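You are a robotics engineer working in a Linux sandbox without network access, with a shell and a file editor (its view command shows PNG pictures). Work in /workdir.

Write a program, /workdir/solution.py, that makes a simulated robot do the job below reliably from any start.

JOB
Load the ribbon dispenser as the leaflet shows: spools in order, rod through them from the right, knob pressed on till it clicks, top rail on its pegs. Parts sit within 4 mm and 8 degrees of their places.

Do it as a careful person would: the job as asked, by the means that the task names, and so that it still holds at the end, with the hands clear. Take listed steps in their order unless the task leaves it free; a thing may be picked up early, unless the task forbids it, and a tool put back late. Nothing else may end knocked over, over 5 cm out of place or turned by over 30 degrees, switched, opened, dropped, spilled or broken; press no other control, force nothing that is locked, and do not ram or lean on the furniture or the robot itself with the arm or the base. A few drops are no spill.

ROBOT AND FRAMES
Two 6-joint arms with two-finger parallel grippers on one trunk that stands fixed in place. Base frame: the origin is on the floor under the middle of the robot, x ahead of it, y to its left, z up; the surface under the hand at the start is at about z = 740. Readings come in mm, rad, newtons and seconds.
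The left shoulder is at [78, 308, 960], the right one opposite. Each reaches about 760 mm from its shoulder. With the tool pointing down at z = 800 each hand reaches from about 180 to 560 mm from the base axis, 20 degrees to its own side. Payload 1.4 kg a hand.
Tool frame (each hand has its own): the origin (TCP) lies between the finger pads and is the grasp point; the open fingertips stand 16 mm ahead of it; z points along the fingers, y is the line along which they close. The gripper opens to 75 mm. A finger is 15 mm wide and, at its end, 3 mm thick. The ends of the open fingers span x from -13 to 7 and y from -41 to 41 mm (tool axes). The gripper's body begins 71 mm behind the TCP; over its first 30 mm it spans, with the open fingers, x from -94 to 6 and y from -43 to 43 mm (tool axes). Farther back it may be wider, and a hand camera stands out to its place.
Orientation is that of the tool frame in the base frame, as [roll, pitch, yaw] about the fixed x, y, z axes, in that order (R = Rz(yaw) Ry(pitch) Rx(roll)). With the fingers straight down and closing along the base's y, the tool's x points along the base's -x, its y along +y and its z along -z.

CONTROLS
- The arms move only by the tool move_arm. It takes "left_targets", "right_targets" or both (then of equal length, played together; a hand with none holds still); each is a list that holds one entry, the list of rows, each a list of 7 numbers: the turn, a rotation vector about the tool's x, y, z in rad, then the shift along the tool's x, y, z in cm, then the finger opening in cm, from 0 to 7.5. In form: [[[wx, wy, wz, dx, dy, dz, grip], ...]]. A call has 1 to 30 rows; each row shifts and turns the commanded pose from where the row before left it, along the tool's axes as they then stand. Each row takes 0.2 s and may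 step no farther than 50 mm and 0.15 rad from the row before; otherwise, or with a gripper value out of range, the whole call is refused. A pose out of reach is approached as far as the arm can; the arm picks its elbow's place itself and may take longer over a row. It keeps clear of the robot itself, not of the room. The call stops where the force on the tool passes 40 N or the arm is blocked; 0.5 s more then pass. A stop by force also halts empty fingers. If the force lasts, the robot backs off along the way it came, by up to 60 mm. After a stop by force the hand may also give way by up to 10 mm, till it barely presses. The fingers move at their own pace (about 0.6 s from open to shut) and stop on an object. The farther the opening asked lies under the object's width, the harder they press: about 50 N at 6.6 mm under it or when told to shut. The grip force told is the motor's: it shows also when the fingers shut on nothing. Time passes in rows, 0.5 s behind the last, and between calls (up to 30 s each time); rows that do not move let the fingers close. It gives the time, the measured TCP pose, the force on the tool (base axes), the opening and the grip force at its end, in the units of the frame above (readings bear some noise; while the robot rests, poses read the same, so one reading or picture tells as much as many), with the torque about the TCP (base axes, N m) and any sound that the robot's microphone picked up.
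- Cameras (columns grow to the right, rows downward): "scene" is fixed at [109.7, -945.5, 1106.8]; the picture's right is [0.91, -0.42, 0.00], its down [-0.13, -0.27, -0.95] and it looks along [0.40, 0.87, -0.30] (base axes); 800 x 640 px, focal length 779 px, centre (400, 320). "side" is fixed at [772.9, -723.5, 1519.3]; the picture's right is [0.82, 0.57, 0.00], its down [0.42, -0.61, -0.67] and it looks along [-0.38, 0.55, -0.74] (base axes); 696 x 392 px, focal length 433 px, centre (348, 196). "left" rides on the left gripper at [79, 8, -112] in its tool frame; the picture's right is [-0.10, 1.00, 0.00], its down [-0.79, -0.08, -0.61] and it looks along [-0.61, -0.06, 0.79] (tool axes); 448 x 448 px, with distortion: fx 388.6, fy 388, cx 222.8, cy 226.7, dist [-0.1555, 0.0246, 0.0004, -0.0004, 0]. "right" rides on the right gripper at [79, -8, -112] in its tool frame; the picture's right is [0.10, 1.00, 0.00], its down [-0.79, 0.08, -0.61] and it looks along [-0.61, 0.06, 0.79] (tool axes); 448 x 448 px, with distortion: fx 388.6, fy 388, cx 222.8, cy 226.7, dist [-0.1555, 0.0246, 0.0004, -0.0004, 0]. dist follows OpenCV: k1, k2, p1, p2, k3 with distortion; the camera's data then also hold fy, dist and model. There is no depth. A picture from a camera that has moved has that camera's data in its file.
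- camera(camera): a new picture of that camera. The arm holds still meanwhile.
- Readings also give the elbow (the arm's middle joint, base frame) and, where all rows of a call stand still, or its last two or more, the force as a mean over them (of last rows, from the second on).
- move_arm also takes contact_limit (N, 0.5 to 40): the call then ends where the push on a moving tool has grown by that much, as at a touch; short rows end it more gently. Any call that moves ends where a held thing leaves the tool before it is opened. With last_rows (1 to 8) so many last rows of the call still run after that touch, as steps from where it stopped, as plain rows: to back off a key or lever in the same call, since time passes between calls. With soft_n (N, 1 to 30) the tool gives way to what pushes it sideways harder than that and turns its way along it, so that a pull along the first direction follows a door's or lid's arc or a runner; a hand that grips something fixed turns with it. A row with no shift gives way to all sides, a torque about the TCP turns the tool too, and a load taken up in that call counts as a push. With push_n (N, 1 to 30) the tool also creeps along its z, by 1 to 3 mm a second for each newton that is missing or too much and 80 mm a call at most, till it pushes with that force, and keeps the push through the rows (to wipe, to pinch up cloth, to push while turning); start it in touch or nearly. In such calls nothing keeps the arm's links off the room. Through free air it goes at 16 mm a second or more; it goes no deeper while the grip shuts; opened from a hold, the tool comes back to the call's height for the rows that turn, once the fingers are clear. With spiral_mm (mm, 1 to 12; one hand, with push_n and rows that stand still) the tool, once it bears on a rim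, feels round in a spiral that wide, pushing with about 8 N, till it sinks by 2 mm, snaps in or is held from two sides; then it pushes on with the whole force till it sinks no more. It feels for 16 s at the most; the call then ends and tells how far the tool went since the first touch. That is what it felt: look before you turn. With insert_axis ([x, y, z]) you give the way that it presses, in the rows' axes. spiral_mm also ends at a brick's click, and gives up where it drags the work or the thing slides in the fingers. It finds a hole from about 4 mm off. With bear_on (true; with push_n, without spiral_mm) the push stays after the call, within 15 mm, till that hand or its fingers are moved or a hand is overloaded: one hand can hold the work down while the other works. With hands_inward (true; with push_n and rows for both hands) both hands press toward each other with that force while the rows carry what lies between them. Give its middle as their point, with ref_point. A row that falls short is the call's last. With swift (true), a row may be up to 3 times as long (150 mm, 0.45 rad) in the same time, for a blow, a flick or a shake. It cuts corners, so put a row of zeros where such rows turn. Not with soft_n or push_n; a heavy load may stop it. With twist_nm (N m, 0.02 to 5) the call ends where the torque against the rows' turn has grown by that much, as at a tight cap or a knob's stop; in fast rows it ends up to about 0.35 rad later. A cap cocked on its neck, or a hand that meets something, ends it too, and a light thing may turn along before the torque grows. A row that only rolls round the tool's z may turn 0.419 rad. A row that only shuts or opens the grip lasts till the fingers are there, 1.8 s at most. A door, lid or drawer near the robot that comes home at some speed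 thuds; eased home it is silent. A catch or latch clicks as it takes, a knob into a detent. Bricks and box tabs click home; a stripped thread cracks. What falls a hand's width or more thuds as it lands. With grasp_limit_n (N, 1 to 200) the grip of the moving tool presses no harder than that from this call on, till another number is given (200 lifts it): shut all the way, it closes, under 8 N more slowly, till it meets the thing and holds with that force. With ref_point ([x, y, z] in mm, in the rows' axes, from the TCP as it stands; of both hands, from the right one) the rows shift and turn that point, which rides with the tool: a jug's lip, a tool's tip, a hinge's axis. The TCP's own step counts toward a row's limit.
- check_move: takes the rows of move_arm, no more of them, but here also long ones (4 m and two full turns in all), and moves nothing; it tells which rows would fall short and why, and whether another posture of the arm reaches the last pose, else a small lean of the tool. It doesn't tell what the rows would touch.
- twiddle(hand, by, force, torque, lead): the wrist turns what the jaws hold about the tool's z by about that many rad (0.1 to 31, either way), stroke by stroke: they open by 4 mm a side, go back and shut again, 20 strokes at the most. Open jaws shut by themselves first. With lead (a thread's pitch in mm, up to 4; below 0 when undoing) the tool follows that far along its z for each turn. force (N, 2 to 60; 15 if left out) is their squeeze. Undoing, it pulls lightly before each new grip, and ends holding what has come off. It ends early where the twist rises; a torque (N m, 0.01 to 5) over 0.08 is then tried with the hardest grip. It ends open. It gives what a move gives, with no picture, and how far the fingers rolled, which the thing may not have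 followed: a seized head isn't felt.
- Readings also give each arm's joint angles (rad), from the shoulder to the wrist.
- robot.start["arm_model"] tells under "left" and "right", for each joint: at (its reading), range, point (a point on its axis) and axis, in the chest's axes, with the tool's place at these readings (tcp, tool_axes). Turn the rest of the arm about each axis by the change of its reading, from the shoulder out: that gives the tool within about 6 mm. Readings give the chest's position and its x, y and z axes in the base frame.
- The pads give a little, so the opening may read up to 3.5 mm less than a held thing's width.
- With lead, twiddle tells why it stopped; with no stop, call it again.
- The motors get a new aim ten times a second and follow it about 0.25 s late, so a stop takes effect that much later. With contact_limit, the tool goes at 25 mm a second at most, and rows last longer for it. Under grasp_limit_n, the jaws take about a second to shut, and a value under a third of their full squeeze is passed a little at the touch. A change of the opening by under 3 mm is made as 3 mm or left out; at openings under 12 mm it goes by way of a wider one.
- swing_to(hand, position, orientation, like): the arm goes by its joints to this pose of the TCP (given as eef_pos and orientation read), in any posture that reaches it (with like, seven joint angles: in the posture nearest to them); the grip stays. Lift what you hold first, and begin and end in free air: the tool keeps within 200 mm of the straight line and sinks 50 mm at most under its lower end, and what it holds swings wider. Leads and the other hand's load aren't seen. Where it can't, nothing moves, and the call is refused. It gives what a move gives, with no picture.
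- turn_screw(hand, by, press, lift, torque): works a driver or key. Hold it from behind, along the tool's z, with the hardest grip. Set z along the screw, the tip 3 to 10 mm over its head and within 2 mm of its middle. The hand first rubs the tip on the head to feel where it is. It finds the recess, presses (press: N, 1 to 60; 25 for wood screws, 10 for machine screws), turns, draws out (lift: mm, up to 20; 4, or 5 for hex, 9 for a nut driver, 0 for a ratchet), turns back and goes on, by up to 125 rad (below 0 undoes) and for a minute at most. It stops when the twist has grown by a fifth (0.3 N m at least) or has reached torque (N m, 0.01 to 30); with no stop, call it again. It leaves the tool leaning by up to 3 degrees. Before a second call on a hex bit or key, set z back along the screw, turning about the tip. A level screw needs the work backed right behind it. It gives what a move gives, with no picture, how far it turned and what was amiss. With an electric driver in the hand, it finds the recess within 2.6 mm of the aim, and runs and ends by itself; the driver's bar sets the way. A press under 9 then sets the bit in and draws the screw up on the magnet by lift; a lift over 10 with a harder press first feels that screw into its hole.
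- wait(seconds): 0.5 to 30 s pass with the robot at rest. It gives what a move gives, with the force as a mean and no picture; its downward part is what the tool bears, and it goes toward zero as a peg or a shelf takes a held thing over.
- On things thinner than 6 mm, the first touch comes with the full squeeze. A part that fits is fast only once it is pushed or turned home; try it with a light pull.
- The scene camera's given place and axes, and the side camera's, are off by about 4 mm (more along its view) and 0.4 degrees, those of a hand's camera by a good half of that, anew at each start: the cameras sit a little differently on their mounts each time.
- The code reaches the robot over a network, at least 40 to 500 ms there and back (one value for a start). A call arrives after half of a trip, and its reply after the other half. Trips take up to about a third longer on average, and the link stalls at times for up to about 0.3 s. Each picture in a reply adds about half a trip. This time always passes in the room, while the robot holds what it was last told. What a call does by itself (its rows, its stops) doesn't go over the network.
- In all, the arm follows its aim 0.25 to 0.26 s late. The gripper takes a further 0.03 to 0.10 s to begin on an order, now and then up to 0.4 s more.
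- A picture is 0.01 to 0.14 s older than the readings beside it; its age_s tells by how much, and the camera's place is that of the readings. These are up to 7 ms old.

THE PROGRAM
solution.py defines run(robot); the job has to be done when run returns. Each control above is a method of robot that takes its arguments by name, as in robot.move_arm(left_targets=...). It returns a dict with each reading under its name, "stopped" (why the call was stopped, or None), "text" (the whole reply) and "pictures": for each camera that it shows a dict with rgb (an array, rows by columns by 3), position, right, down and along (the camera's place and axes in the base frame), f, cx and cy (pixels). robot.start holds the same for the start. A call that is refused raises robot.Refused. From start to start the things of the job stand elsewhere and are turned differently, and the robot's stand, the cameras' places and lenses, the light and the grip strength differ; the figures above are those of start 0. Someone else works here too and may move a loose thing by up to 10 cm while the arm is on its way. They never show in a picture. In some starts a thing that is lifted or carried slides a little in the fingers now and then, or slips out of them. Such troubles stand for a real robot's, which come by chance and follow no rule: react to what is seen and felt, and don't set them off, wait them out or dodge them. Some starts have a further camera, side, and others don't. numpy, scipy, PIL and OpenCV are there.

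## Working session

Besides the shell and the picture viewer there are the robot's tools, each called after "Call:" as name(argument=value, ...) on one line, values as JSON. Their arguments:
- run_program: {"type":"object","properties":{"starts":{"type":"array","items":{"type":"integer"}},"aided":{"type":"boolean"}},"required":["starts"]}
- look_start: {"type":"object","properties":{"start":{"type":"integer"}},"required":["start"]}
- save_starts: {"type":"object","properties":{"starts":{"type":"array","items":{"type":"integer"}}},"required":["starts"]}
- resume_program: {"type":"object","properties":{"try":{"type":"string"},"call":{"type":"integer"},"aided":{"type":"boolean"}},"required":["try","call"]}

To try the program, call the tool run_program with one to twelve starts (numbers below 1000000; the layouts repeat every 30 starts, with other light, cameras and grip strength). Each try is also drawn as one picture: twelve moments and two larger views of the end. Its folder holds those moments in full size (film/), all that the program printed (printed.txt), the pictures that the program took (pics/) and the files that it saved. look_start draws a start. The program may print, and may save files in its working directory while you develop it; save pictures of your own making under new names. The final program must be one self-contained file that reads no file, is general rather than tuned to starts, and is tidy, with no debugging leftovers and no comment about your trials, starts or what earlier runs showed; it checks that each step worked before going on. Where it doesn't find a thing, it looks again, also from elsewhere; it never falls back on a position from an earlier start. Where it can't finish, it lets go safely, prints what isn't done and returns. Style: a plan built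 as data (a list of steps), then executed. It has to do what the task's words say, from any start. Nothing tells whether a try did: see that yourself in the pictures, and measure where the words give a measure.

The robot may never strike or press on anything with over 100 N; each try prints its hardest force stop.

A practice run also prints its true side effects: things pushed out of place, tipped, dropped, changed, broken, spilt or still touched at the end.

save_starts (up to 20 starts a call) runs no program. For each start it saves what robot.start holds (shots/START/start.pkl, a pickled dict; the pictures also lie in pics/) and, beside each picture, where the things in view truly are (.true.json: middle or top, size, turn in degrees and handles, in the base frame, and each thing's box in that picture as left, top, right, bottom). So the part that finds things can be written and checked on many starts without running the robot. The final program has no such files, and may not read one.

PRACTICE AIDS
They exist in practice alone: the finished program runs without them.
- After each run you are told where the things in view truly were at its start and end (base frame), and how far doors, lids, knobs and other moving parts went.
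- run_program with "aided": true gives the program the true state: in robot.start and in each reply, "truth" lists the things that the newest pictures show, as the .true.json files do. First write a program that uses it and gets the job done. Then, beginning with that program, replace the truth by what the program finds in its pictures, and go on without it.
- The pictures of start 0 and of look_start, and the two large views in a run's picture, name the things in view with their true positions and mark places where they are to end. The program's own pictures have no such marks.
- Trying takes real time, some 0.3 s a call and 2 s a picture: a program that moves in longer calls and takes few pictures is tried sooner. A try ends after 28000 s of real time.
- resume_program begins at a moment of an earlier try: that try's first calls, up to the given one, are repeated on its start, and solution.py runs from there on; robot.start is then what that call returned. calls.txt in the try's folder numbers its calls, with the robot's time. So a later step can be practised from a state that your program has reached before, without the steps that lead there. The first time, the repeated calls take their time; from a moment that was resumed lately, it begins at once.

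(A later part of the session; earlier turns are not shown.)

```bash
cd /workdir && sed -n 470,860p src/d_job.py; cat src/e_plan.py
```

```text
    for spare, yaw in ((7, 0), (7, 8), (3, 0), (3, 8), (0, 0), (0, 8)):
        for spot in spots:
            if workable(bench, T := flat_pose(*spot, 0, yaw * DEG), spare):
                return T
    raise Trouble("there is no place for the dispenser that both hands reach")


def label_shows(view, D):
    """Whether the side of the dispenser that faces the camera has the red lettering in its middle."""
    spots = np.mgrid[40:41, -55:56, 3:11].reshape(3, -1).T * (np.sign(apply(inverse(D), view.eye)[0]), 1, 1)
    uv, ok = view.project(apply(D, spots))
    if ok.mean() < 0.8:
        raise Trouble("the dispenser's side is out of view")
    redness, aside = np.log(view.pick(view.rgb, uv) + 10) @ REDNESS[:, 0], np.abs(spots[:, 1])
    return redness[ok & (aside < 17)].mean() - np.median(redness[ok & (aside > 22)]) > 0.07


def look_at_dispenser(bench):
    """Measures the dispenser in a view of one of its long sides, and gives that view.

    While it is empty, the lettering tells which side is its front.
    """
    arm = bench.right
    bench.park(bench.left)
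    for _ in range(3):
        D = bench.places[DISPENSER]
        yaw = wrapped(yaw_of(D) - 0.4, np.pi) + 0.4
        go_near({arm: sight(arm, apply(D, 15 * Z), 260, (yaw / DEG, wrapped(yaw + np.pi) / DEG))})
        if bench.follow(DISPENSER, [view := arm.look()]) < 15:
            D = bench.places[DISPENSER]
            if not bench.riders() and label_shows(view, D) != (apply(inverse(D), view.eye)[0] < 0):
                bench.set_place(DISPENSER, D @ flat_pose(0, 0, 0, np.pi))
            return view
    raise Trouble("the dispenser doesn't stay in one place")


def carry_plan(bench, D, goal):
    """A hand, a grasp, and the dispenser's way to the goal or as far round toward it as the wrist turns."""
    clutter, plans = cKDTree(points_on(bench.obstacles(DISPENSER, *bench.riders()))[:, :2]), []
    middles = sorted(np.mgrid[-60:61:20, -40:61:20].reshape(2, -1).T,
                     key=lambda spot: norm(spot - goal[:2, 3]) - 8 * min(clutter.query(spot)[0], 130))
    for arm in (bench.right, bench.left):
        grasps = [grasp for grasp in DISPENSER_GRASPS if hold_for(bench, arm, DISPENSER, D, [grasp])]
        for grasp, middle, sense in ((g, m, s) for g in grasps for m in middles[:2] for s in (1, -1)):
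            whole, way = sense * (sense * (yaw_of(goal) - yaw_of(D)) % (2 * np.pi)), [D]
            for yaw in yaw_of(D) + np.linspace(0, whole, int(abs(whole) / 0.25) + 2):
                if not arm.reaches(flat_pose(*middle, 16, yaw) @ grasp.T):
                    break
                way.append(flat_pose(*middle, 0, yaw))
            else:
                way += [goal] * arm.reaches(goal @ grasp.T, goal @ pose(60 * Z) @ grasp.T)
            cost = 10 * abs(gap(way[-1], goal)[5]) + (way[-1] is not goal) + 0.01 * len(way)
            plans.append((cost + 15 * (grasp.width > 58) + 0.1 * grasp.T[2, 2], arm, grasp, way))
        if plans:
            return min(plans, key=lambda plan: plan[0])[1:]
    raise Trouble("the dispenser is out of reach")


def set_up_dispenser(bench):
    """Turns and moves the dispenser till its front faces the robot at a place where both hands can work."""
    for _ in range(5):
        look_at_dispenser(bench)
        D = bench.places[DISPENSER]
        if workable(bench, D) or distance(D, goal := work_place(bench), 100) < 5:
            return bench.park(bench.right)
        arm, grasp, way = carry_plan(bench, D, goal)
        bench.park(bench.other(arm))
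        if look_closely(bench, arm, DISPENSER, [grasp]) and distance(D, bench.places[DISPENSER], 50) < 15:
            grip(bench, arm, DISPENSER, grasp)
            arm.move(shifted(arm.T, 18 * Z), step=8)
            arm.move(*(shifted(T, 18 * Z) @ grasp.T for T in way[1:]), step=30)
            arm.move(way[-1] @ grasp.T, step=4)
            let_go(bench, arm)
    raise Trouble("the dispenser doesn't get to face the robot")


# ---------------------------------------------------------------------------------------- the loading

# Sideways and upward shifts, in mm, for further tries at a hole.
NUDGES = ((0, 0), (0, 1.5), (1.5, 0), (0, -1.5), (-1.5, 0))

# The way of a tipped spool's foot into its slot: how far beside its seat, and how far above.
SPOOL_DIP = ((1.8, 16.5), (1.8, 11.5), (-2.2, 10), (-1, 6))


def seat(bench, y, z=AXIS_HEIGHT):
    return bench.places[DISPENSER] @ pose((0, y, z))


def in_dispenser(bench, arm, y=0.0):
    """Where the point of the held part that lies so far along its axis is, in the dispenser's frame."""
    return apply(inverse(bench.places[DISPENSER]) @ arm.T @ arm.in_hand, y * Y)


def track_dispenser(bench, views, within=12):
    """Measures the dispenser anew, where the views hold enough of it."""
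    if bench.measure(DISPENSER, views).points >= 50 and (moved := bench.follow(DISPENSER, views)) > within:
        raise Trouble(f"the dispenser has moved by {moved:.0f} mm")


def is_seated(bench, model, within=3.0):
    """Whether the part was last seen at its seat, to that many mm and to 5 degrees."""
    T, place = bench.places[model], seat(bench, *SEATS[model])
    straight = abs(T[:3, 1] @ place[:3, 1]) if model.two_way else T[:3, 1] @ place[:3, 1]
    return distance(T, place) < within and straight > np.cos(5 * DEG)


def sits(bench, model, views, within):
    """Whether the views show the part at its seat; by that it counts as fitted or not."""
    place = seat(bench, *SEATS[model])
    freedom = ASKEW if model is RAIL else SEATED
    fit = measure(model, views, place, freedom, bench.others(model), axes=place[:3, :3])
    bench.fitted.discard(model)
    if bench.note(model, fit) and is_seated(bench, model, within):
        bench.fitted.add(model)
    return model in bench.fitted


def confirm(bench, model, views, within=3.3):
    if not sits(bench, model, views, within):
        raise Trouble(f"the {model.name} doesn't sit in its place")


def ribbon_shows(view, spool, place):
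    """Whether the view has the spool's colour all over where its ribbon would be at the place."""
    points, normals = (np.vstack(part) for part in zip(*replace(spool.shapes[0], length=15).surface(2.5)))
    points, normals = apply(place, points), normals @ place[:3, :3].T
    uv, ok = view.project(points)
    ok &= (unit(view.eye - points) * normals).sum(1) > 0.3
    return ok.sum() > 60 and view.pick(view.likeness(spool.colour), uv[ok]).mean() > 0.65


def look_into_slots(bench, spools):
    """Looks from the front, where all slots show well, which of the spools sit in theirs."""
    view = look_at_dispenser(bench)
    for spool in spools:
        place = seat(bench, *SEATS[spool])
        if not sits(bench, spool, [view], 4.5) and ribbon_shows(view, spool, place):
            bench.places[spool] = place
            bench.fitted.add(spool)


def clear_up_spools(bench):
    """Looks at the spools that may or may not sit in their slots."""
    doubtful = [spool for spool in LOAD
                if spool not in bench.fitted and distance(bench.places[spool], seat(bench, *SEATS[spool])) < 12]
    if doubtful:
        look_into_slots(bench, doubtful)


def load_spool(bench, slot):
    """Lowers the spool tipped, so that one flange dips into the slot first and leads it in along the divider."""
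    arm, spool = bench.left, LOAD[slot]
    _, wide, close, _, drop = SPOOL_ENTRIES[slot]

    def hand(*place):
        return bench.places[DISPENSER] @ over_slot(slot, *place) @ lean @ inverse(arm.in_hand)

    def rise():
        return in_dispenser(bench, arm)[2] - AXIS_HEIGHT

    clear_up_spools(bench)
    if spool in bench.fitted:
        return
    bench.park(bench.right)
    take(bench, arm, spool, [SPOOL_GRASPS[slot]])
    for lean in map(rolled, (0, 8, -8, 15)):
        range_of_hand = [bench.places[DISPENSER] @ T @ lean @ inverse(arm.in_hand) for T in slot_range(slot)]
        if arm.reaches(*range_of_hand, bend=EASY_BEND):
            break
    arm.go(hand(-wide, 65))
    arm.way_out = arm.T
    for nudge in (0, 1.5, -1.5):
        check_hold(bench, arm, [view := arm.look()])
        track_dispenser(bench, [view])
        if not is_free(hand(0, drop + 2), arm.opening + 8, bench.others(spool)):
            raise Trouble(f"the {spool.name} has swung round in the fingers")
        arm.settle(hand(-wide, 63))
        arm.ease(hand(-wide, 54), hand(-close, 52), hand(-close, 30), step=5)
        if rise() < 38:
            arm.settle(hand(-1.5, 20, True))
            arm.ease(*(hand(aside + nudge, height, True) for aside, height in SPOOL_DIP), step=1.2)
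        if rise() < 10:
            break
        arm.ease(hand(-close, max(rise(), 22)), hand(-close, 65), hand(-wide, 65), step=6)
    else:
        raise Trouble(f"the {spool.name} doesn't go down into its slot")
    arm.ease(hand(0, drop), step=4)
    let_go(bench, arm, np.array([0, -2 if slot == 0 else 0, 45]))
    track_dispenser(bench, [view := arm.look()])
    sits(bench, spool, [view], 4.5)
    clear_up_spools(bench)
    if spool not in bench.fitted:
        raise Trouble(f"the {spool.name} doesn't sit in its place")


def check_spools(bench):
    """Sees to it that all spools sit in their slots before the rod locks them in."""
    for slot in range(len(LOAD)):
        load_spool(bench, slot)
    look_into_slots(bench, LOAD)
    if amiss := [spool.name for spool in LOAD if spool not in bench.fitted]:
        raise Trouble("not in place: " + ", ".join(amiss))


def watch(bench, y, reach, yaws):
    """Brings the left hand to where its camera sees the dispenser's axis at y."""
    go_near({bench.left: sight(bench.left, seat(bench, y)[:3, 3], reach, yaws)})


def watch_left_end(bench):
    watch(bench, 95, 230, (-45, -60, -30, -90))


def prepare_knob(bench):
    """Sees to it that the left hand can take the knob while the right one is busy with the rod."""
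    if not hold_for(bench, bench.left, KNOB, bench.places[KNOB], [KNOB_GRASP]):
        get_ready_to_grip(bench, bench.left, KNOB, [KNOB_GRASP])


def insert_rod(bench):
    """Pushes the rod home while the left hand's camera watches; the right hand keeps hold of its head."""
    arm, watcher = bench.right, bench.left
    hand = partial(rod_hand, bench, arm)

    def tip():
        return in_dispenser(bench, arm, ROD_TIP)

    bench.park(watcher)
    take(bench, arm, ROD, [ROD_GRASP])
    if ROD not in bench.fitted:
        arm.go(arm.above(hand(ROD_OUTSIDE), 110))
        watch(bench, -110, 270, (-30, -45, -15, -60))
        track_dispenser(bench, [watcher.look()])
        arm.move(hand(ROD_OUTSIDE), step=15)
        for _ in range(3):
            arm.settle(hand(ROD_OUTSIDE))
            before, views = tip(), [arm.look(), watcher.look(), bench.scene()]
            check_hold(bench, arm, views)
            track_dispenser(bench, views[:2])
            if norm(tip() - before) < 10:
                break
        arm.settle(hand(ROD_OUTSIDE + 19))
    arm.way_out = hand(ROD_OUTSIDE)
    watch_left_end(bench)
    for depth in [y for y in (-70, -20, 30, 68, 92) if y > tip()[1]] + [ROD_TIP + ROD_MIDDLE]:
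        for nudge in NUDGES:
            arm.ease(hand(depth, *nudge), step=4)
            if tip()[1] < depth - 3:
                arm.ease(hand(depth + 9, *nudge), hand(depth, *nudge), step=2)
            track_dispenser(bench, [watcher.look()], 60)
            if tip()[1] > depth - 4:
                break
            arm.ease(hand(tip()[1] - 12), step=4)
            if depth < 50:
                check_hold(bench, arm, [arm.look(), watcher.look(), bench.scene()])
        else:
            raise Trouble("the rod doesn't go through")
    if not still_held(arm):
        raise Trouble("the rod has left the fingers")
    bench.places[ROD] = seat(bench, *SEATS[ROD])
    bench.fitted.add(ROD)


def squeeze_together(bench):
    """Presses the hands toward each other along the rod, ever harder, till a click is heard; tells if it was."""
    knob, last = seat(bench, *SEATS[KNOB]), 0
    bench.left.sounds = []
    for force in (6, 12, 18, 23, 27, 31, 0):
        clicked = any(word in sound for sound in bench.left.sounds for word in ("snap", "click"))
        force *= not clicked
        play({arm: arm.strained(knob[:3, 3], -arm.side * last * knob[:3, 1], -arm.side * force * knob[:3, 1],
                                3 * DEG * (arm is bench.left and force > 10)) for arm in bench.arms})
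        if not force:
            return clicked
        last = force


def press_knob(bench):
    """The left hand presses the knob on the rod's tip while the right hand backs the rod's head."""
    arm, holder = bench.left, bench.right

    def hand(face, across=0.0, up=0.0):
        return seat(bench, face + 10) @ pose((across, 0, up)) @ inverse(arm.in_hand)

    if KNOB in bench.fitted:
        return
    if holder.held is not ROD:
        prepare_knob(bench)
        insert_rod(bench)
    take(bench, arm, KNOB, [KNOB_GRASP])
    arm.move(shifted(arm.T, 20 * Z), step=8)
    arm.set_grip(0, grasp_limit_n=60)
    arm.go(hand(135, up=40))
    check_hold(bench, arm, [view := arm.look()])
    track_dispenser(bench, [view])
    arm.way_out = hand(125)
    arm.move(hand(125), step=10)
    for nudge in NUDGES:
        arm.settle(hand(115))
        check_hold(bench, arm, [view := arm.look()])
        track_dispenser(bench, [view])
        arm.settle(hand(112, *nudge))
        arm.ease(hand(95, *nudge), step=2)
        if over_tip := in_dispenser(bench, holder, ROD_TIP)[1] - in_dispenser(bench, arm, -10)[1] > 6:
            break
    if not (over_tip and squeeze_together(bench)):
        bench.fitted.discard(ROD)
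        raise Trouble("the knob doesn't click onto the rod")
    bench.fitted.add(KNOB)
    let_go(bench, arm, np.array([0, 20, 45]))
    let_go(bench, holder, np.array([0, -30, 55]))


def fit_rail(bench):
    arm = bench.right

    def hand(height, along=0.0, across=0.0):
        return seat(bench, along, height) @ pose(across * X) @ inverse(arm.in_hand)

    def ends():
        return np.array([in_dispenser(bench, arm, y) for y in (-PEG_PLACE, PEG_PLACE)])

    def look():
        views = [arm.look(), bench.scene()]
        check_hold(bench, arm, views)
        track_dispenser(bench, views[:1])

    if is_seated(bench, RAIL, 2):
        return bench.fitted.add(RAIL)
    bench.park(bench.left)
    take(bench, arm, RAIL, RAIL_GRASPS)
    arm.go(hand(108))
    look()
    for nudge in NUDGES:
        arm.settle(hand(97))
        look()
        arm.settle(hand(94, *nudge), within=0.7)
        arm.ease(hand(84, *nudge), step=1.0)
        look()
        if ends()[:, 2].max() < 88.5:
            break
    else:
        raise Trouble("the rail stays on top of a peg")
    arm.ease(hand(RAIL_HEIGHT - 2), step=1.0)
    let_go(bench, arm)
    track_dispenser(bench, [view := arm.look()])
    confirm(bench, RAIL, [view, bench.scene()], 2.5)


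def centre_rod(bench):
    """Pressing the knob on leaves the rod at the right end of its play; the shut fingers nudge it to its place."""
    arm, further = bench.right, 0.0

    def hand(middle):
        return seat(bench, middle) @ tip_pose((0, -ROD_TIP - 5.9, -5), -90 * DEG)

    def shortfall():
        track_dispenser(bench, [view := bench.left.look()])
        confirm(bench, KNOB, [view], 6)
        return -apply(inverse(seat(bench, *SEATS[KNOB])), bench.places[KNOB][:3, 3])[1]

    watch_left_end(bench)
    if shortfall() < 0.9:
        return
    arm.grip = 6.0
    arm.go(hand(-20), 95)
    arm.settle(hand(-12))
    arm.look()
    for _ in range(4):
        arm.ease(hand(ROD_MIDDLE + further), step=1.0)
        if (short := shortfall()) < 0.9:
            arm.move(hand(-20), arm.above(hand(-30), 100), step=12)
            arm.grip = OPEN
            return
        further += min(short, 2.5)
    raise Trouble("the rod doesn't slide to its place")


def inspect(bench):
    """Looks at the loaded dispenser from both ends, and takes the hands away."""
    views = []
    for arm in bench.arms:
        bench.park(bench.other(arm))
        go_near({arm: sight(arm, seat(bench, 70 * arm.side)[:3, 3], 260, -arm.side * np.array([45, 60, 30, 90]))})
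        views.append(arm.look())
    bench.park(*bench.arms)
    track_dispenser(bench, views, 200)
    for model in (KNOB, RAIL):
        confirm(bench, model, views)


# --------------------------------------------------------------------------------------------- the plan

@dataclass
class Step:
    name: str
    action: object
    arguments: tuple = ()
    on_dispenser: bool = True
    tries: int = 5


PLAN = [
    Step("find the board", find_bearings, on_dispenser=False),
    Step("find the parts", Bench.survey, on_dispenser=False, tries=2),
    Step("turn the dispenser to face the robot", set_up_dispenser, on_dispenser=False),
    *(Step(f"load the {colour} spool", load_spool, (slot,)) for slot, colour in enumerate(ORDER)),
    Step("lay the knob ready", prepare_knob),
    Step("check the spools", check_spools),
    Step("push the rod through", insert_rod),
    Step("press the knob on", press_knob),
    Step("centre the rod", centre_rod),
    Step("put the rail on its pegs", fit_rail),
    Step("check the whole", inspect, tries=2),
]


def recover(bench, step):
    """Frees the hands and takes stock, so that the step can begin afresh."""
    if bench.homes:
        free_hands(bench)
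        if step.on_dispenser:
            with suppress(Trouble):
                clear_up_spools(bench)
        bench.survey()
    if step.on_dispenser and not workable(bench, bench.places[DISPENSER]):
        set_up_dispenser(bench)


def attempt(bench, step):
    for count in range(step.tries):
        try:
            if count:
                recover(bench, step)
            step.action(bench, *step.arguments)
            return True
        except (Trouble, ValueError) as trouble:
            print(f"{step.name}: {trouble}")
    return False


def stand_down(bench):
    """Lays down what the hands hold and takes them away."""
    for _ in range(3):
        try:
            return bench.arms and free_hands(bench)
        except (Trouble, ValueError) as trouble:
            print(f"freeing the hands: {trouble}")


def carry_out(bench, steps):
    for index, step in enumerate(steps):
        if not attempt(bench, step):
            stand_down(bench)
            print("Not done:", "; ".join(step.name for step in steps[index:]))
            return


def run(robot):
    carry_out(Bench(robot), PLAN)
```

```bash
cd /workdir && cat src/b_vision.py | head -c 29500
```

```text
# ------------------------------------------------------------------------------ the parts and the hand

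BOARD_HALF = np.array([160.0, 380.0])
BOARD_TOP = 746.0
GRID = 25.4
CELLS = GRID * np.mgrid[-2:3, -2:3, 0:1].reshape(3, -1).T

AXIS_HEIGHT = 40.6
PLATE_INSIDE, PLATE_OUTSIDE = 79.5, 91.5
PEG_PLACE = 85.5
SLOT_PITCH = 27.0
SPOOL_RADIUS = 25.0
ROD_TIP, ROD_MIDDLE, KNOB_ON_ROD = 110.0, -2.5, 108.0
ROD_OUTSIDE = -PLATE_OUTSIDE - 25
RAIL_HEIGHT = 78.5

# How far a guess may be off along and about x, y and z: for a part that rests in a known way, for one that
# lies anyhow, and for one that sits in the dispenser.
LEVEL = [8, 8, 0.3, 0.005, 0.005, 0.15]
ASKEW = [8, 8, 3, 0.08, 0.08, 0.15]
SEATED = [1, 3, 0.3, 0.005, 0.005, 0.05]
SLIDES = tuple(pose(shift * Y) for shift in (-16, -7, 7, 16))
CANTS = tuple(pose(-2.4 * Z, turn(Y * angle * DEG)) for angle in (-34, -23, -16, 16, 23, 34))
ALL_CHANNELS = np.eye(3, dtype=np.float32)
REDNESS = np.float32([[1.0], [-0.5], [-0.5]])


@dataclass(eq=False)
class Model:
    """A part, with its long axis along y.

    rests lists the heights of its middle and the pitches (degrees) with which it may lie, first in its holder
    and then on the bare board; perches those on top of the dispenser.  Its edges are sought in the given mix
    of colour channels.  A long part fits fairly well anywhere along its axis, so it is also tried at the slides;
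    one that doesn't fit as lying level is tried at the cants, as lying half off its holder.
    """
    name: str
    shapes: list
    colour: str
    spacing: float
    rests: tuple = ((0, 0),)
    perches: tuple = ()
    holder: tuple = ()
    channels: np.ndarray = field(default_factory=lambda: ALL_CHANNELS)
    turn_step: float = 12 * DEG
    turn_span: float = np.pi
    rolls: bool = False
    two_way: bool = False
    slides: tuple = ()
    cants: tuple = ()

    def stances(self, height, pitch):
        span = 0.1 if pitch == 90 else 2 * np.pi if pitch else self.turn_span
        return [flat_pose(0, 0, height, yaw, pitch * DEG) for yaw in np.arange(0, span - 0.01, self.turn_step)]

    @cached_property
    def surface(self):
        """Points on the coloured shapes, their normals and their colours."""
        patches = [(points, normals, [shape.colour] * len(points)) for shape in self.shapes if shape.colour
                   for points, normals in shape.surface(2 * self.spacing)]
        return [np.concatenate(part) for part in zip(*patches)]


def blocks(x, y, half_x, half_y, top):
    """A holder: two blocks on the board, one at x, y and one opposite."""
    return [Box((k * x - half_x, k * y - half_y, 0), (k * x + half_x, k * y + half_y, top)) for k in (-1, 1)]


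def spool_model(colour):
    shapes = [Round((0, 0, 0), 1, 19.2, 23.5, colour, rims=())]
    for side in (-1, 1):
        shapes += [Round((0, side * 10.35, 0), 1, 1.4, SPOOL_RADIUS, "wood"),
                   Round((0, side * 11.06, 0), 1, 0, 22, "wood", drawn=False),
                   Round((0, side * 11.06, 0), 1, 0, 15, colour, drawn=False),
                   *(Round((0, side * 11.06, 0), 1, 0, radius) for radius in (7.8, 11, 19))]
    return Model(f"{colour} spool", shapes, colour, 3.5, ((27.6, 0), (25, 0), (11, 90), (16.5, 77)),
                 ((AXIS_HEIGHT, 0), (54, 0), (52, 35), (41, 90), (84, 30)), blocks(17.5, 0, 1.5, 12, 9),
                 turn_step=30 * DEG, rolls=True, two_way=True)


def dispenser_model():
    shapes = [Box((-40, -95, 0), (40, 95, 13.6), "cream")]
    shapes += [Box((-29.8, k * SLOT_PITCH - 1.35, 13.6), (29.8, k * SLOT_PITCH + 1.35, 29.6), "wood")
               for k in range(-2, 3)]
    for side in (-1, 1):
        near, far = sorted((side * PLATE_INSIDE, side * PLATE_OUTSIDE))
        shapes += [Box((-31.9, near, 13.6), (31.9, far, 73.8), "cream"),
                   Round((0, side * PEG_PLACE, 79), 2, 10, 3, rims=()),
                   Round((0, near, AXIS_HEIGHT), 1, 0, 9.5), Round((0, far, AXIS_HEIGHT), 1, 0, 9.5),
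                   Round((side * 18, 0, 18), 1, 2 * PLATE_INSIDE, 4, "wood", rims=())]
    return Model("dispenser", shapes, "cream", 5.0)


DISPENSER = dispenser_model()
ROD = Model("rod", [Round((0, -99, 0), 1, 18, 10.7, "black"), Round((0, 3, 0), 1, 186, 4, "wood", rims=()),
                    Round((0, 104, 0), 1, 8, 2.8, "wood", rims=()), Round((0, 109.6, 0), 1, 0, 1.7),
                    Round((0, -110, 0), 1, 0, 8.5)], "wood", 3.0, ((20, 0), (7.5, -2)), ((39, 1), (30, 7)),
            blocks(0, 70, 10.5, 3, 23), turn_step=6 * DEG, turn_span=2 * np.pi, rolls=True, slides=SLIDES)
KNOB = Model("knob", [Round((0, 0, 0), 1, 16, 11, "red"), Round((0, -9, 0), 1, 2, 9, end_radius=11, rims=(-1,)),
                      Round((0, 9, 0), 1, 2, 11, end_radius=9, rims=(1,)),
                      *(Round((0, y, 0), 1, 0, 6.5, "red", drawn=False) for y in (-10, 10))], "red", 2.0,
             ((17, 0), (11, 0), (10, 90)), ((AXIS_HEIGHT, 0),), blocks(9, 0, 1.5, 7, 9),
             turn_step=30 * DEG, rolls=True)
RAIL = Model("rail", [Box((-14, -98, -4.5), (14, 98, 4.5), "red"), Round((0, -PEG_PLACE, 4.5), 2, 0, 3.5),
                      Round((0, PEG_PLACE, 4.5), 2, 0, 3.5)], "red", 3.0, ((11.4, 0), (4.5, 0)),
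             ((RAIL_HEIGHT, 0), (89, 0), (70, 0)), blocks(0, 60, 11, 3, 7), REDNESS, two_way=True,
             slides=SLIDES, cants=CANTS)

# A finger's outline as its hand's camera sees it, from the wedge round the tip to the back of the finger:
# tool x, distance outward from the gripping face, tool z.
FINGER = np.array([(-60, 2.6, -41), (-41.0, 1.75, -24.1), (-26.8, 0.8, -8.7), (-19.4, 0.3, -1.2),
                   (-12.7, 0.2, 7.0), (-5.2, 0.25, 15.5), (5.5, 0.2, 15.9), (6.3, 2.8, 14.9), (6.3, 5.3, 2.2),
                   (6.3, 8.5, -14.0), (6.3, 10.3, -19.0), (6.3, 15.1, -30.6), (6.3, 21.8, -45.8),
                   (6.3, 27, -57), (6.3, 27, -75), (-40, 3, -70)])


def finger(side, opening):
    return FINGER * (1, side, 1) + side * opening / 2 * Y


def hand_points(opening):
    """Points on the outside of a hand, in its tool frame: the fingers, the gripper's body, the wrist, the camera."""
    shares = spread(0, 1, 0.25)[:, None, None]
    fingers = [(outline[:-1] + shares * np.diff(outline, axis=0)).reshape(-1, 3)
               for outline in (finger(-1, opening), finger(1, opening))]
    body = np.mgrid[-94:7:10, -43:44:21.5, -71:-70].reshape(3, -1).T
    wrist = [(32 * np.cos(angle) - 45, 32 * np.sin(angle), z) for angle in np.arange(8) * np.pi / 4
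             for z in range(-85, -190, -11)]
    camera = [(x, y, z) for x, z in ((62, -125), (79, -112), (96, -99), (110, -117)) for y in range(-30, 31, 10)]
    wedges = [(-97, side * (opening / 2 + 3), -60) for side in (-1, 1)]
    return np.vstack([*fingers, wedges, body, wrist, camera])


@dataclass
class FingerEnds:
    opening: float
    drawn: bool = True
    colour: str = None

    def edges(self, eye, spacing):
        for side in (-1, 1):
            corners = finger(side, self.opening)[1:13]
            for a, b in zip(corners, corners[1:]):
                share = spread(0, 1, spacing / norm(b - a))[:, None]
                yield a + share * (b - a), np.tile(unit(b - a), (len(share), 1))

    def blocks(self, points, eye):
        return np.zeros(len(points), bool)


# ------------------------------------------------------------------------------------------- pictures

# log(R/G) and log(B/G) against the board's grey, their spreads, and the range of log brightness.
COLOURS = {
    "cream": (0.09, -0.13, 0.06, 0.07, -0.9, 9), "wood": (0.22, -0.32, 0.08, 0.11, -1.2, 9),
    "red": (1.2, 0.06, 0.4, 0.2, -9, 9), "pink": (0.43, 0.08, 0.13, 0.1, -0.45, 9),
    "green": (-0.32, -0.46, 0.18, 0.18, -9, 9), "blue": (-0.23, 0.42, 0.15, 0.18, -9, 9),
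    "yellow": (0.24, -1.15, 0.15, 0.35, -9, 9), "white": (0.06, -0.07, 0.07, 0.08, 0.1, 9),
    "black": (0.09, -0.05, 0.09, 0.1, -9, -0.3),
}


class View:
    """A picture with its camera.  T is the camera's pose, first as told and then in the board's frame."""

    def __init__(self, picture):
        self.rgb = np.asarray(picture["rgb"], np.float32)
        self.size = np.array(self.rgb.shape[1::-1])
        self.focal = np.array([picture["f"], picture.get("fy", picture["f"])], float)
        self.centre = np.array([picture["cx"], picture["cy"]]) - 0.5
        self.dist = np.array(picture.get("dist", np.zeros(5)), float)
        axes = np.array([picture["right"], picture["down"], picture["along"]]).T
        self.T = pose(picture["position"], turn(rotvec(axes)))
        self.clear = np.ones(self.rgb.shape[:2], bool)
        self.grey = np.log([140.0, 140.0, 140.0])
        self.maps = {}

    @property
    def eye(self):
        return self.T[:3, 3]

    def pixels(self, local):
        x, y = (local[..., k] / np.maximum(local[..., 2], 1) for k in (0, 1))
        k1, k2, p1, p2, k3 = self.dist
        r = np.minimum(x * x + y * y, 1.5)
        radial = 1 + r * (k1 + r * (k2 + r * k3))
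        return np.stack([x * radial + 2 * p1 * x * y + p2 * (r + 2 * x * x),
                         y * radial + p1 * (r + 2 * y * y) + 2 * p2 * x * y], -1) * self.focal + self.centre

    def project(self, points):
        """The pixels of points, and which of them lie in the picture and clear of the camera's own hand."""
        local = (points - self.eye) @ self.T[:3, :3]
        uv = self.pixels(local)
        inside = (local[..., 2] > 30) & (uv > 4).all(-1) & (uv < self.size - 5).all(-1)
        return uv, inside & self.pick(self.clear, uv)

    def pick(self, image, uv):
        at = np.clip(uv + 0.5, 0, self.size - 1).astype(int)
        return image[at[..., 1], at[..., 0]]

    def rays(self, uv):
        K = np.array([[self.focal[0], 0, self.centre[0]], [0, self.focal[1], self.centre[1]], [0, 0, 1]])
        flat = cv2.undistortPointsIter(np.asarray(uv, float).reshape(-1, 1, 2), K, self.dist, None, None,
                                       (cv2.TERM_CRITERIA_COUNT, 12, 0))[:, 0]
        return np.c_[flat, np.ones(len(flat))]

    def mask_hand(self, mount, opening):
        """Marks the pixels that the camera's own hand covers."""
        covered = np.zeros(self.clear.shape, np.uint8)
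        body = np.array([(x, y, z) for x, z in ((-8, -52), (20, -100)) for y in np.linspace(-70, 70, 8)])
        body[8:] = body[:7:-1]
        for outline in (finger(-1, opening), finger(1, opening), body):
            cv2.fillPoly(covered, [np.round(self.pixels(apply(inverse(mount), outline))).astype(np.int32)], 1)
        self.clear = cv2.dilate(covered, np.ones((9, 9))) == 0

    def mask_balls(self, centres, radius):
        """Marks the pixels that balls round the centres cover."""
        covered, local = np.zeros(self.clear.shape, np.uint8), apply(inverse(self.T), centres)
        for (u, v), depth in zip(self.pixels(local), local[:, 2]):
            if depth > radius:
                cv2.circle(covered, (int(u), int(v)), int(self.focal[0] * radius / depth), 1, -1)
        self.clear = covered == 0

    def balance(self):
        """Takes the board's colour as the reference for all others."""
        spots = np.mgrid[-150:151:8, -370:371:8, 0:1].reshape(3, -1).T
        uv, ok = self.project(spots)
        if ok.sum() > 30:
            logs = np.log(self.pick(cv2.blur(self.rgb, (3, 3)), uv[ok]) + 10)
            tint = logs - logs.mean(1, keepdims=True)
            bluest = tint[:, 2] - tint[:, 0] >= np.percentile(tint[:, 2] - tint[:, 0], 50)
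            self.grey = np.median(tint[bluest], 0) + np.percentile(logs[bluest].mean(1), 60)
            self.maps = {}

    def likeness(self, colour):
        """How much each pixel looks like the named colour, from 0 to 1."""
        if colour not in self.maps:
            logs = np.log(cv2.GaussianBlur(self.rgb, (0, 0), 0.8) + 10) - self.grey
            a, b, spread_a, spread_b, darkest, brightest = COLOURS[colour]
            level = logs.mean(2)
            far = (((logs[..., 0] - logs[..., 1] - a) / spread_a) ** 2
                   + ((logs[..., 2] - logs[..., 1] - b) / spread_b) ** 2
                   + ((level - np.clip(level, darkest, brightest)) / 0.12) ** 2)
            self.maps[colour] = (1 / (1 + (far / 2.5) ** 3)).astype(np.float32)
        return self.maps[colour]


# ------------------------------------------------------------------- a camera's pose from the board's grid

def grid_marks(view):
    """Points on thin, faintly bright lines, and the lines' directions there."""
    level = np.log(view.rgb.mean(2) + 20)
    angles = np.arange(12) * np.pi / 12
    rows, columns = np.mgrid[-10:11, -10:11]
    ridge, offset = [], []
    for c, s in zip(np.cos(angles), np.sin(angles)):
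        kernel = np.exp(-(columns * c + rows * s) ** 2 / 1.6 - (rows * c - columns * s) ** 2 / 32)
        smooth = cv2.filter2D(level, -1, kernel / kernel.sum(), borderType=cv2.BORDER_REPLICATE)
        a, b, near_a, near_b = (cv2.warpAffine(smooth, np.float32([[1, 0, -d * c], [0, 1, -d * s]]),
                                               level.shape[::-1], borderMode=cv2.BORDER_REPLICATE)
                                for d in (3, -3, 1, -1))
        ridge.append(smooth - (a + b) / 2 - np.abs(a - b) / 2)
        offset.append((near_a - near_b) / 2 / np.maximum(2 * smooth - near_a - near_b, 1e-6))
    ridge = np.array(ridge)
    best = ridge.argmax(0)
    offset = np.take_along_axis(np.array(offset), best[None], 0)[0]
    soft = cv2.GaussianBlur(view.rgb, (0, 0), 1.5)
    plain = cv2.morphologyEx(np.log(soft.mean(2) + 20), cv2.MORPH_GRADIENT, np.ones((7, 7))) < 0.22
    grain = cv2.blur(np.abs(cv2.GaussianBlur(level, (0, 0), 0.8) - cv2.GaussianBlur(level, (0, 0), 2)), (21, 21))
    ok = ((ridge.max(0) > np.clip(1.6 * grain, 0.012, 0.024)) & (np.abs(offset) < 0.6) & plain & view.clear
          & (np.ptp(soft, axis=2) < 0.25 * (soft.max(2) + 10)))
    ok[:5] = ok[-5:] = ok[:, :5] = ok[:, -5:] = False
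    _, labels, stats, _ = cv2.connectedComponentsWithStats(ok.astype(np.uint8))
    v, u = np.nonzero(ok & (stats[:, 2:4].max(1) >= 9)[labels])
    best = best[v, u]
    before, top, after = (ridge[(best + k) % 12, v, u] for k in (-1, 0, 1))
    angle = angles[best] + np.pi / 24 * (after - before) / np.maximum(2 * top - before - after, 1e-6)
    across = np.c_[np.cos(angles[best]), np.sin(angles[best])]
    return np.c_[u, v] + offset[v, u, None] * across, np.c_[-np.sin(angle), np.cos(angle)]


def level_with_grid(T, planes):
    """Turns the camera till the planes through its marks hold the grid's two directions."""
    for scale in (0.15, 0.1, 0.07, 0.05, 0.04, 0.03, 0.03):
        normals = planes @ T[:3, :3].T
        family = np.abs(normals[:, :2]).argmin(1)
        error = normals[np.arange(len(normals)), family]
        J, weight = np.cross(normals, np.eye(3)[family]), 1 / (1 + (error / scale) ** 2) ** 2
        step = -np.linalg.solve(J.T @ (J * weight[:, None]) + 0.3 * np.eye(3), J.T @ (weight * error))
        T = nudged(T, np.r_[0, 0, 0, step])
    return T


def phase_with_grid(T, rays, family):
    """Sets the camera's height and shift so that the marks fall on grid lines."""
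    heights, trials = T[2, 3] + np.arange(-25, 25, 1.5), []
    for lean in np.mgrid[0:1, 0:1, 0:1, -1:2, -1:2, 0:1].reshape(6, -1).T * 0.01:
        leaned = nudged(T, lean)
        way = rays @ leaned[:3, :3].T
        slope = way[np.arange(len(way)), family] / -way[:, 2]
        waves = np.array([np.exp(2j * np.pi / GRID * heights[:, None] * slope[family == k]).sum(1) for k in (0, 1)])
        best = np.abs(waves).sum(0).argmax()
        shift = wrapped(-np.angle(waves[:, best]) / (2 * np.pi) * GRID - T[:2, 3], GRID)
        trials.append((np.abs(waves[:, best]).sum(), shifted(leaned, np.r_[shift, heights[best] - T[2, 3]])))
    return max(trials, key=lambda trial: trial[0])[1]


def snap_to_grid(view, T, rays, family, prior, information):
    """Least squares of the marks against the grid; gives the pose, its information and the marks that agree."""
    index = np.arange(len(rays))
    for scale in (4, 3, 2, 1.5, 1, 0.7, 0.7, 0.7):
        way = rays @ T[:3, :3].T
        reach = -T[2, 3] / way[:, 2]
        normal = np.eye(3)[family]
        normal[:, 2] = -way[index, family] / way[:, 2]
        pixel = view.focal[0] / reach / np.linalg.norm(normal, axis=1)
        error = wrapped(T[family, 3] + way[index, family] * reach, GRID) * pixel
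        J = np.c_[normal, np.cross(way * reach[:, None], normal)] * pixel[:, None]
        weight = 0.5 / (1 + (error / scale) ** 2) ** 2
        H = J.T @ (J * weight[:, None]) + information
        T = nudged(T, np.linalg.solve(H, information @ gap(T, prior) - J.T @ (weight * error)))
    return T, H, np.abs(error) < 1


def outline_points(inset):
    """Points round the board, inset from its edge, and the axis that each one's edge lies across."""
    points, across = [], []
    for axis in (0, 1):
        for side in (-1, 1):
            along = spread(25 - BOARD_HALF[1 - axis], BOARD_HALF[1 - axis] - 25, 8)[:, None]
            points.append(side * (BOARD_HALF[axis] - inset) * np.eye(3)[axis] + along * np.eye(3)[1 - axis])
            across += [axis] * len(along)
    return np.vstack(points), np.array(across)


def outline_votes(view, shifts):
    """For each shift of the board and each point of its outline: 1 where the picture shows dark board inside and
    light table outside, -0.5 where it shows the same on both sides."""
    level = cv2.GaussianBlur(view.rgb.mean(2), (0, 0), 1)
    (inner, inner_ok), (outer, outer_ok) = (view.project(outline_points(inset)[0] + shifts[:, None])
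                                            for inset in (5, -9))
    inner, outer = view.pick(level, inner), view.pick(level, outer)
    return (inner_ok & outer_ok & (inner > 45)) * ((outer > 1.3 * inner) - 0.5 * (np.abs(outer - inner) < 0.1 * inner))


def pose_from_grid(view, covariance):
    """Corrects view.T by the grid.  Gives the covariance left, or None where too little of the grid shows."""
    prior, information = view.T, np.linalg.inv(covariance)
    uv, direction = grid_marks(view)
    if len(uv) < 120:
        return None
    rays = view.rays(uv)
    planes = unit(np.cross(rays, view.rays(uv + direction)))
    fits = []
    for afresh in (False, True):
        T = level_with_grid(prior, planes) if afresh else prior
        normals, way = np.abs(planes @ T[:3, :3].T), rays @ T[:3, :3].T
        spots = T[:2, 3] - way[:, :2] * T[2, 3] / np.minimum(way[:, 2:], -0.1)
        usable = (normals[:, :2].min(1) < 0.15) & (way[:, 2] < -0.25) & (np.abs(spots) < BOARD_HALF + 20).all(1)
        family = normals[usable, :2].argmax(1)
        if usable.sum() < 100:
            continue
        if afresh:
            T = phase_with_grid(T, rays[usable], family)
        T, H, agree = snap_to_grid(view, T, rays[usable], family, T, 0.05 * information)
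        if agree.mean() > 0.55 and min(agree[family == k].sum() for k in (0, 1)) > 25:
            fits.append((agree.sum(), T, H, rays[usable], family))
        if agree.mean() > 0.85 and fits:
            break
    if not fits:
        return None
    _, view.T, H, rays, family = max(fits, key=lambda fit: fit[0])
    misses = gap(prior, view.T) + np.c_[CELLS, 0 * CELLS]
    doubt = np.einsum("ij,jk,ik->i", misses, np.linalg.inv(covariance + np.linalg.inv(H)), misses)
    cell = CELLS[(doubt - outline_votes(view, -CELLS).sum(1) / 2).argmin()]
    T, H, agree = snap_to_grid(view, shifted(view.T, cell), rays, family, prior, information)
    view.T = T if agree.mean() > 0.5 else prior
    return np.linalg.inv(H) if agree.mean() > 0.5 else None


def find_board(view):
    """The board's pose in the base frame from a fixed camera's picture, or None."""
    told, trials = view.T, []
    shifts = np.mgrid[250:620:6, -350:250:6, 0:1].reshape(3, -1).T
    across = outline_points(0)[1]
    for yaw in np.arange(-12, 13, 1.5) * DEG:
        frame = flat_pose(0, 0, BOARD_TOP, yaw)
        view.T = inverse(frame) @ told
        votes = outline_votes(view, shifts) > 0
        score = np.sqrt(votes[:, across == 0].sum(1)) + np.sqrt(votes[:, across == 1].sum(1))
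        trials.append((score.max(), frame @ pose(shifts[score >= score.max() - 0.05].mean(0))))
    view.T = told
    score, board = max(trials, key=lambda trial: trial[0])
    return board if score > 9 else None


# ---------------------------------------------------------------------------------- finding and measuring

def thinned(points, count):
    return points[np.linspace(0, len(points) - 1, min(count, len(points))).astype(int)]


def colour_samples(model, eye):
    """Points that should show each of the model's colours to this eye, and points beside the model."""
    points, normals, colours = model.surface
    facing, alone = (unit(eye - points) * normals).sum(1), [(model.shapes, np.eye(4))]
    front = thinned(np.nonzero(facing > 0.3)[0], 260)
    beside = thinned((points + 6 * normals)[np.abs(facing) < 0.5], 160)
    shown = ~hidden(np.vstack([points[front], beside + 300 * unit(beside - eye)]), eye, alone)
    front, beside = front[shown[:len(front)]], beside[shown[len(front):]]
    groups = {None: beside, **{colour: points[front[colours[front] == colour]] for colour in set(colours[front])}}
    return {colour: thinned(part, 45) for colour, part in groups.items() if len(part)}


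def colour_scores(model, views, R, centres, others=(), in_sight=0.6):
    """How well the model, turned by R and put at each of the centres, matches the colours in the views.

    It counts against a place where less than the share in_sight of a colour can be seen.
    """
    sums, counts = {}, {}
    probes = thinned(centres, 20)[:, None] + thinned(model.surface[0], 30) @ R.T
    for view in views:
        if not view.project(probes)[1].any():
            continue
        for colour, points in colour_samples(model, (view.eye - centres.mean(0)) @ R).items():
            spots = (centres[:, None] + points @ R.T).astype(np.float32)
            uv, ok = view.project(spots)
            ok &= ~hidden(spots[0], view.eye, others)
            sums[colour] = sums.get(colour, 0) + (view.pick(view.likeness(colour or model.colour), uv) * ok).mean(1)
            counts[colour] = counts.get(colour, 0) + ok.mean(1)
    shares = {colour: (sums[colour] + 0.01) / np.maximum(counts[colour] + 0.02, in_sight) for colour in sums}
    beside = shares.pop(None, 0)
    if not shares:
        return np.zeros(len(centres))
    return np.prod(list(shares.values()), axis=0) ** (1 / len(shares)) * (1 - 0.8 * beside)


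def search(model, views, stances, middle, half, step, others=()):
    """The free places within half of middle where the model, in one of the stances, best matches the colours."""
    spots = np.array([(middle[0] + x, middle[1] + y, 0) for x in spread(-half[0], half[0], step)
                      for y in spread(-half[1], half[1], step)])
    if stances[0][2, 3] < 29:
        spots = spots[~hidden(spots + Z, 1e5 * Z, others)]
    hits, seen = np.zeros(len(spots)), np.zeros(len(spots))
    for view in views:
        uv, ok = view.project(spots + stances[0][2, 3] * Z)
        hits += ok * view.pick(cv2.dilate(view.likeness(model.colour), np.ones((21, 21))), uv)
        seen += ok
    spots = spots[hits >= 0.4 * np.maximum(seen, 0.1 * (len(spots) > 200))]
    tiles = np.floor((spots[:, :2] - middle[:2] + 60) / 120) @ (1, 100)
    trials = []
    for tile in np.unique(tiles):
        for stance in stances:
            centres = spots[tiles == tile] + stance[2, 3] * Z
            scores = colour_scores(model, views, stance[:3, :3], centres)
            trials += [(scores[k], pose(centres[k], stance[:3, :3])) for k in np.argsort(-scores)[:12]]
    peaks = []
    for _, T in sorted(trials, key=lambda trial: -trial[0]):
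        if len(peaks) < 6 and all(norm(gap(T, peak) * (1, 1, 1, 40, 40, 40)) > 2.2 * step for peak in peaks):
            peaks.append(T)
    return peaks


def edge_offsets(image, uv, normals, reach):
    """How far along each normal the picture's nearest clear edge lies, and whether there is one."""
    steps = np.arange(-reach - 2, reach + 2.01, 0.5)
    profile = 0
    for aside in (-1.5, -0.5, 0.5, 1.5):
        at = ((uv + aside * normals[:, ::-1] * (1, -1))[:, None] + steps[:, None] * normals[:, None]).astype("f4")
        profile = profile + np.atleast_3d(cv2.remap(image, at[..., 0], at[..., 1], cv2.INTER_LINEAR)) / 4
    slope = np.linalg.norm(profile[:, 4:-2] - profile[:, 2:-4], axis=2)
    rise = np.linalg.norm(profile[:, 7:-1] - profile[:, 1:-7], axis=2)
    before, top, after = slope[:, :-2], slope[:, 1:-1], slope[:, 2:]
    merit = ((top >= after) & (top > before) & ((top > 8) | (rise > 12))) * np.minimum(top, 40)
    merit = merit * np.exp(-1.5 * (steps[4:-4] / reach) ** 2)
    best = (np.arange(len(uv)), merit.argmax(1))
    fraction = (after - before)[best] / 4 / np.maximum((2 * top - before - after)[best], 1e-3)
    return steps[4:-4][best[1]] + fraction, merit[best] > 0


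@dataclass
class Fit:
    """A model's pose in some views: support is the share of its edge points that the pictures show, and merit
    that share times the match of the colours.  A fit that lies where the part was expected needs less proof."""
    T: np.ndarray
    support: float
    points: int
    merit: float = 0.0
    as_expected: bool = False

    @property
    def sure(self):
        support = self.support + 0.1 * self.as_expected
        return self.points >= 20 and support >= 0.54 and self.merit >= max(0.03, (0.7 - support) / 0.6)

    @property
    def clear(self):
        return self.merit >= 0.35 and self.support >= 0.72 and self.points >= 50


def fit_edges(model, views, guess, freedom, axes=np.eye(3), others=(), reach=8):
    """Moves the model from the guess till its edges lie on those in the views.

    freedom tells how far the guess may be off along and about the given axes; others may hide the model.
    """
    basis = np.kron(np.eye(2), axes)
    information = basis @ np.diag(1 / np.square(freedom)) @ basis.T
    images = [view.rgb @ model.channels for view in views]
    T, error, count = guess, np.zeros(0), 0
    for span in [r for r in (16, 12, 8, 6, 4, 3, 2, 2) if r <= reach]:
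        rows, offsets, count = [], [], 0
        for view, image in zip(views, images):
            eye = apply(inverse(T), view.eye)
            points, tangents = (np.vstack(part) for part in zip(
                *(edge for shape in model.shapes if shape.drawn for edge in shape.edges(eye, model.spacing))))
            points, tangents = apply(T, points), tangents @ T[:3, :3].T
            uv, ok = view.project(points)
            ok &= ~hidden(points, view.eye, [(model.shapes, T), *others])
            if ok.any():
                points, uv = points[ok], uv[ok]
                normals = unit(view.project(points + 0.1 * tangents[ok])[0] - uv)[:, ::-1] * (1, -1)
                pull = np.stack([((view.project(points + 0.1 * e)[0] - uv) * normals).sum(1) for e in np.eye(3)], 1)
                offset, found = edge_offsets(image, uv, normals, span)
                rows.append(10 * np.c_[pull, np.cross(points - T[:3, 3], pull)][found])
                offsets.append(offset[found])
                count += ok.sum()
        if not rows:
            return Fit(guess, 0.0, 0)
        J, offset, step = np.vstack(rows), np.concatenate(offsets), np.zeros(6)
        for scale in np.array([1.0, 0.6, 0.4, 0.3, 0.3]) * span:
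            weight = 0.5 / (1 + ((offset - J @ step) / scale) ** 2) ** 2
            step = np.linalg.solve(J.T @ (J * weight[:, None]) + information,
                                   J.T @ (weight * offset) + information @ gap(T, guess))
        T, error = nudged(T, step), offset - J @ step
    return Fit(T, float((np.abs(error) < 1).sum() / max(count, 1)), int(count))


def measure(model, views, guess, freedom, others=(), in_sight=0.0, **options):
    """Fits the model near the guess and rates the fit by the colours too."""
    def rated(start):
        fit = fit_edges(model, views, start, freedom, others=others, **options)
        fit.merit = fit.support * colour_scores(model, views, fit.T[:3, :3], fit.T[None, :3, 3], others, in_sight)[0]
        return fit

    first = rated(guess)
    variants = model.slides if first.support > 0.45 and first.merit < 0.8 else ()
    if first.support > 0.25 and not first.sure and guess[2, 3] < model.rests[0][0] + 2:
        variants += model.cants
    more = [rated(first.T @ variant) for variant in variants]
    better = [fit for fit in more if fit.sure and fit.merit > 1.2 * first.merit and fit.points > 0.7 * first.points]
    return max([first, *better], key=lambda fit: fit.merit)


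def find(model, views, rests, middle, half, others=()):
    """The best fit of the model in one of the rests within half of middle; a clear fit ends the search."""
    fits, step = [Fit(np.eye(4), 0.0, 0)], 2 * model.spacing
    for rest in rests:
        stances = model.stances(*rest)
        peaks = search(model, views, stances, middle, half, step, others)
        guesses = [shifted(stance, peak[:3, 3] * (1, 1, 0))
                   for peak in peaks[:1] for stance in stances if len(stances) <= 6]
        for peak in peaks:
            finer = [nudged(peak, np.r_[0, 0, 0, Z * k * model.turn_step / 4]) for k in range(-2, 3)]
            guesses += search(model, views, finer, peak[:3, 3], (step, step), step / 3)[:1]
        freedom = LEVEL if rest == model.rests[0] else ASKEW
        fits += [measure(model, views, guess, freed
```

```bash
cd /workdir && tail -c 1500 src/b_vision.py; ls runs | tail -30; cat runs/039_start4044/printed.txt; cat runs/039_start4049/printed.txt; grep -n -i "left the tool" -B6 -A6 runs/039_start4044/calls.txt | cut -c1-260 | head -60
```

```text
alf of middle; a clear fit ends the search."""
    fits, step = [Fit(np.eye(4), 0.0, 0)], 2 * model.spacing
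    for rest in rests:
        stances = model.stances(*rest)
        peaks = search(model, views, stances, middle, half, step, others)
        guesses = [shifted(stance, peak[:3, 3] * (1, 1, 0))
                   for peak in peaks[:1] for stance in stances if len(stances) <= 6]
        for peak in peaks:
            finer = [nudged(peak, np.r_[0, 0, 0, Z * k * model.turn_step / 4]) for k in range(-2, 3)]
            guesses += search(model, views, finer, peak[:3, 3], (step, step), step / 3)[:1]
        freedom = LEVEL if rest == model.rests[0] else ASKEW
        fits += [measure(model, views, guess, freedom, others, 0.6) for guess in guesses]
        if any(fit.clear for fit in fits):
            break
    return max(fits, key=lambda fit: fit.merit)


def camera_mount(view, told, opening):
    """Where a hand's camera truly sits in its tool frame, from the outline of the fingers; or None."""
    placed, clear = view.T, view.clear
    view.T, view.clear = told, np.ones_like(clear)
    model = Model("fingers", [FingerEnds(opening)], "black", 1.0)
    fits = [fit_edges(model, [view], pose(shift), [4, 4, 4, 0.003, 0.003, 0.003], reach=12)
            for shift in np.vstack([np.zeros(3), 4 * np.eye(3), -4 * np.eye(3)])]
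    view.T, view.clear = placed, clear
    best = max(fits, key=lambda fit: fit.support)
    return inverse(best.T) @ told if best.support > 0.6 else None
036_start2030
036_start2033
036_start2035
036_start2037
036_start2039
037_start2033
038_start3001
038_start3003
038_start3004
038_start3006
038_start3007
038_start3008
038_start3010
038_start3012
038_start3014
038_start3017
038_start3018
038_start3019
039_start4020
039_start4029
039_start4031
039_start4033
039_start4036
039_start4040
039_start4042
039_start4043
039_start4044
039_start4046
039_start4048
039_start4049
load the white spool: stopped in row 7 (left hand): the held thing left the tool; the commanded pose is now the measured one
load the white spool: can't find the white spool
load the white spool: the white spool isn't where it was seen
load the white spool: the white spool isn't where it was seen
load the white spool: the white spool isn't where it was seen
Not done: load the white spool; load the blue spool; lay the knob ready; check the spools; push the rod through; press the knob on; centre the rod; put the rail on its pegs; check the whole
press the knob on: stopped in row 6 (left hand): the held thing left the tool; the commanded pose is now the measured one
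press the knob on: can't find the knob
press the knob on: can't find the knob
press the knob on: can't find the knob
press the knob on: can't find the knob
Not done: press the knob on; centre the rod; put the rail on its pegs; check the whole
```

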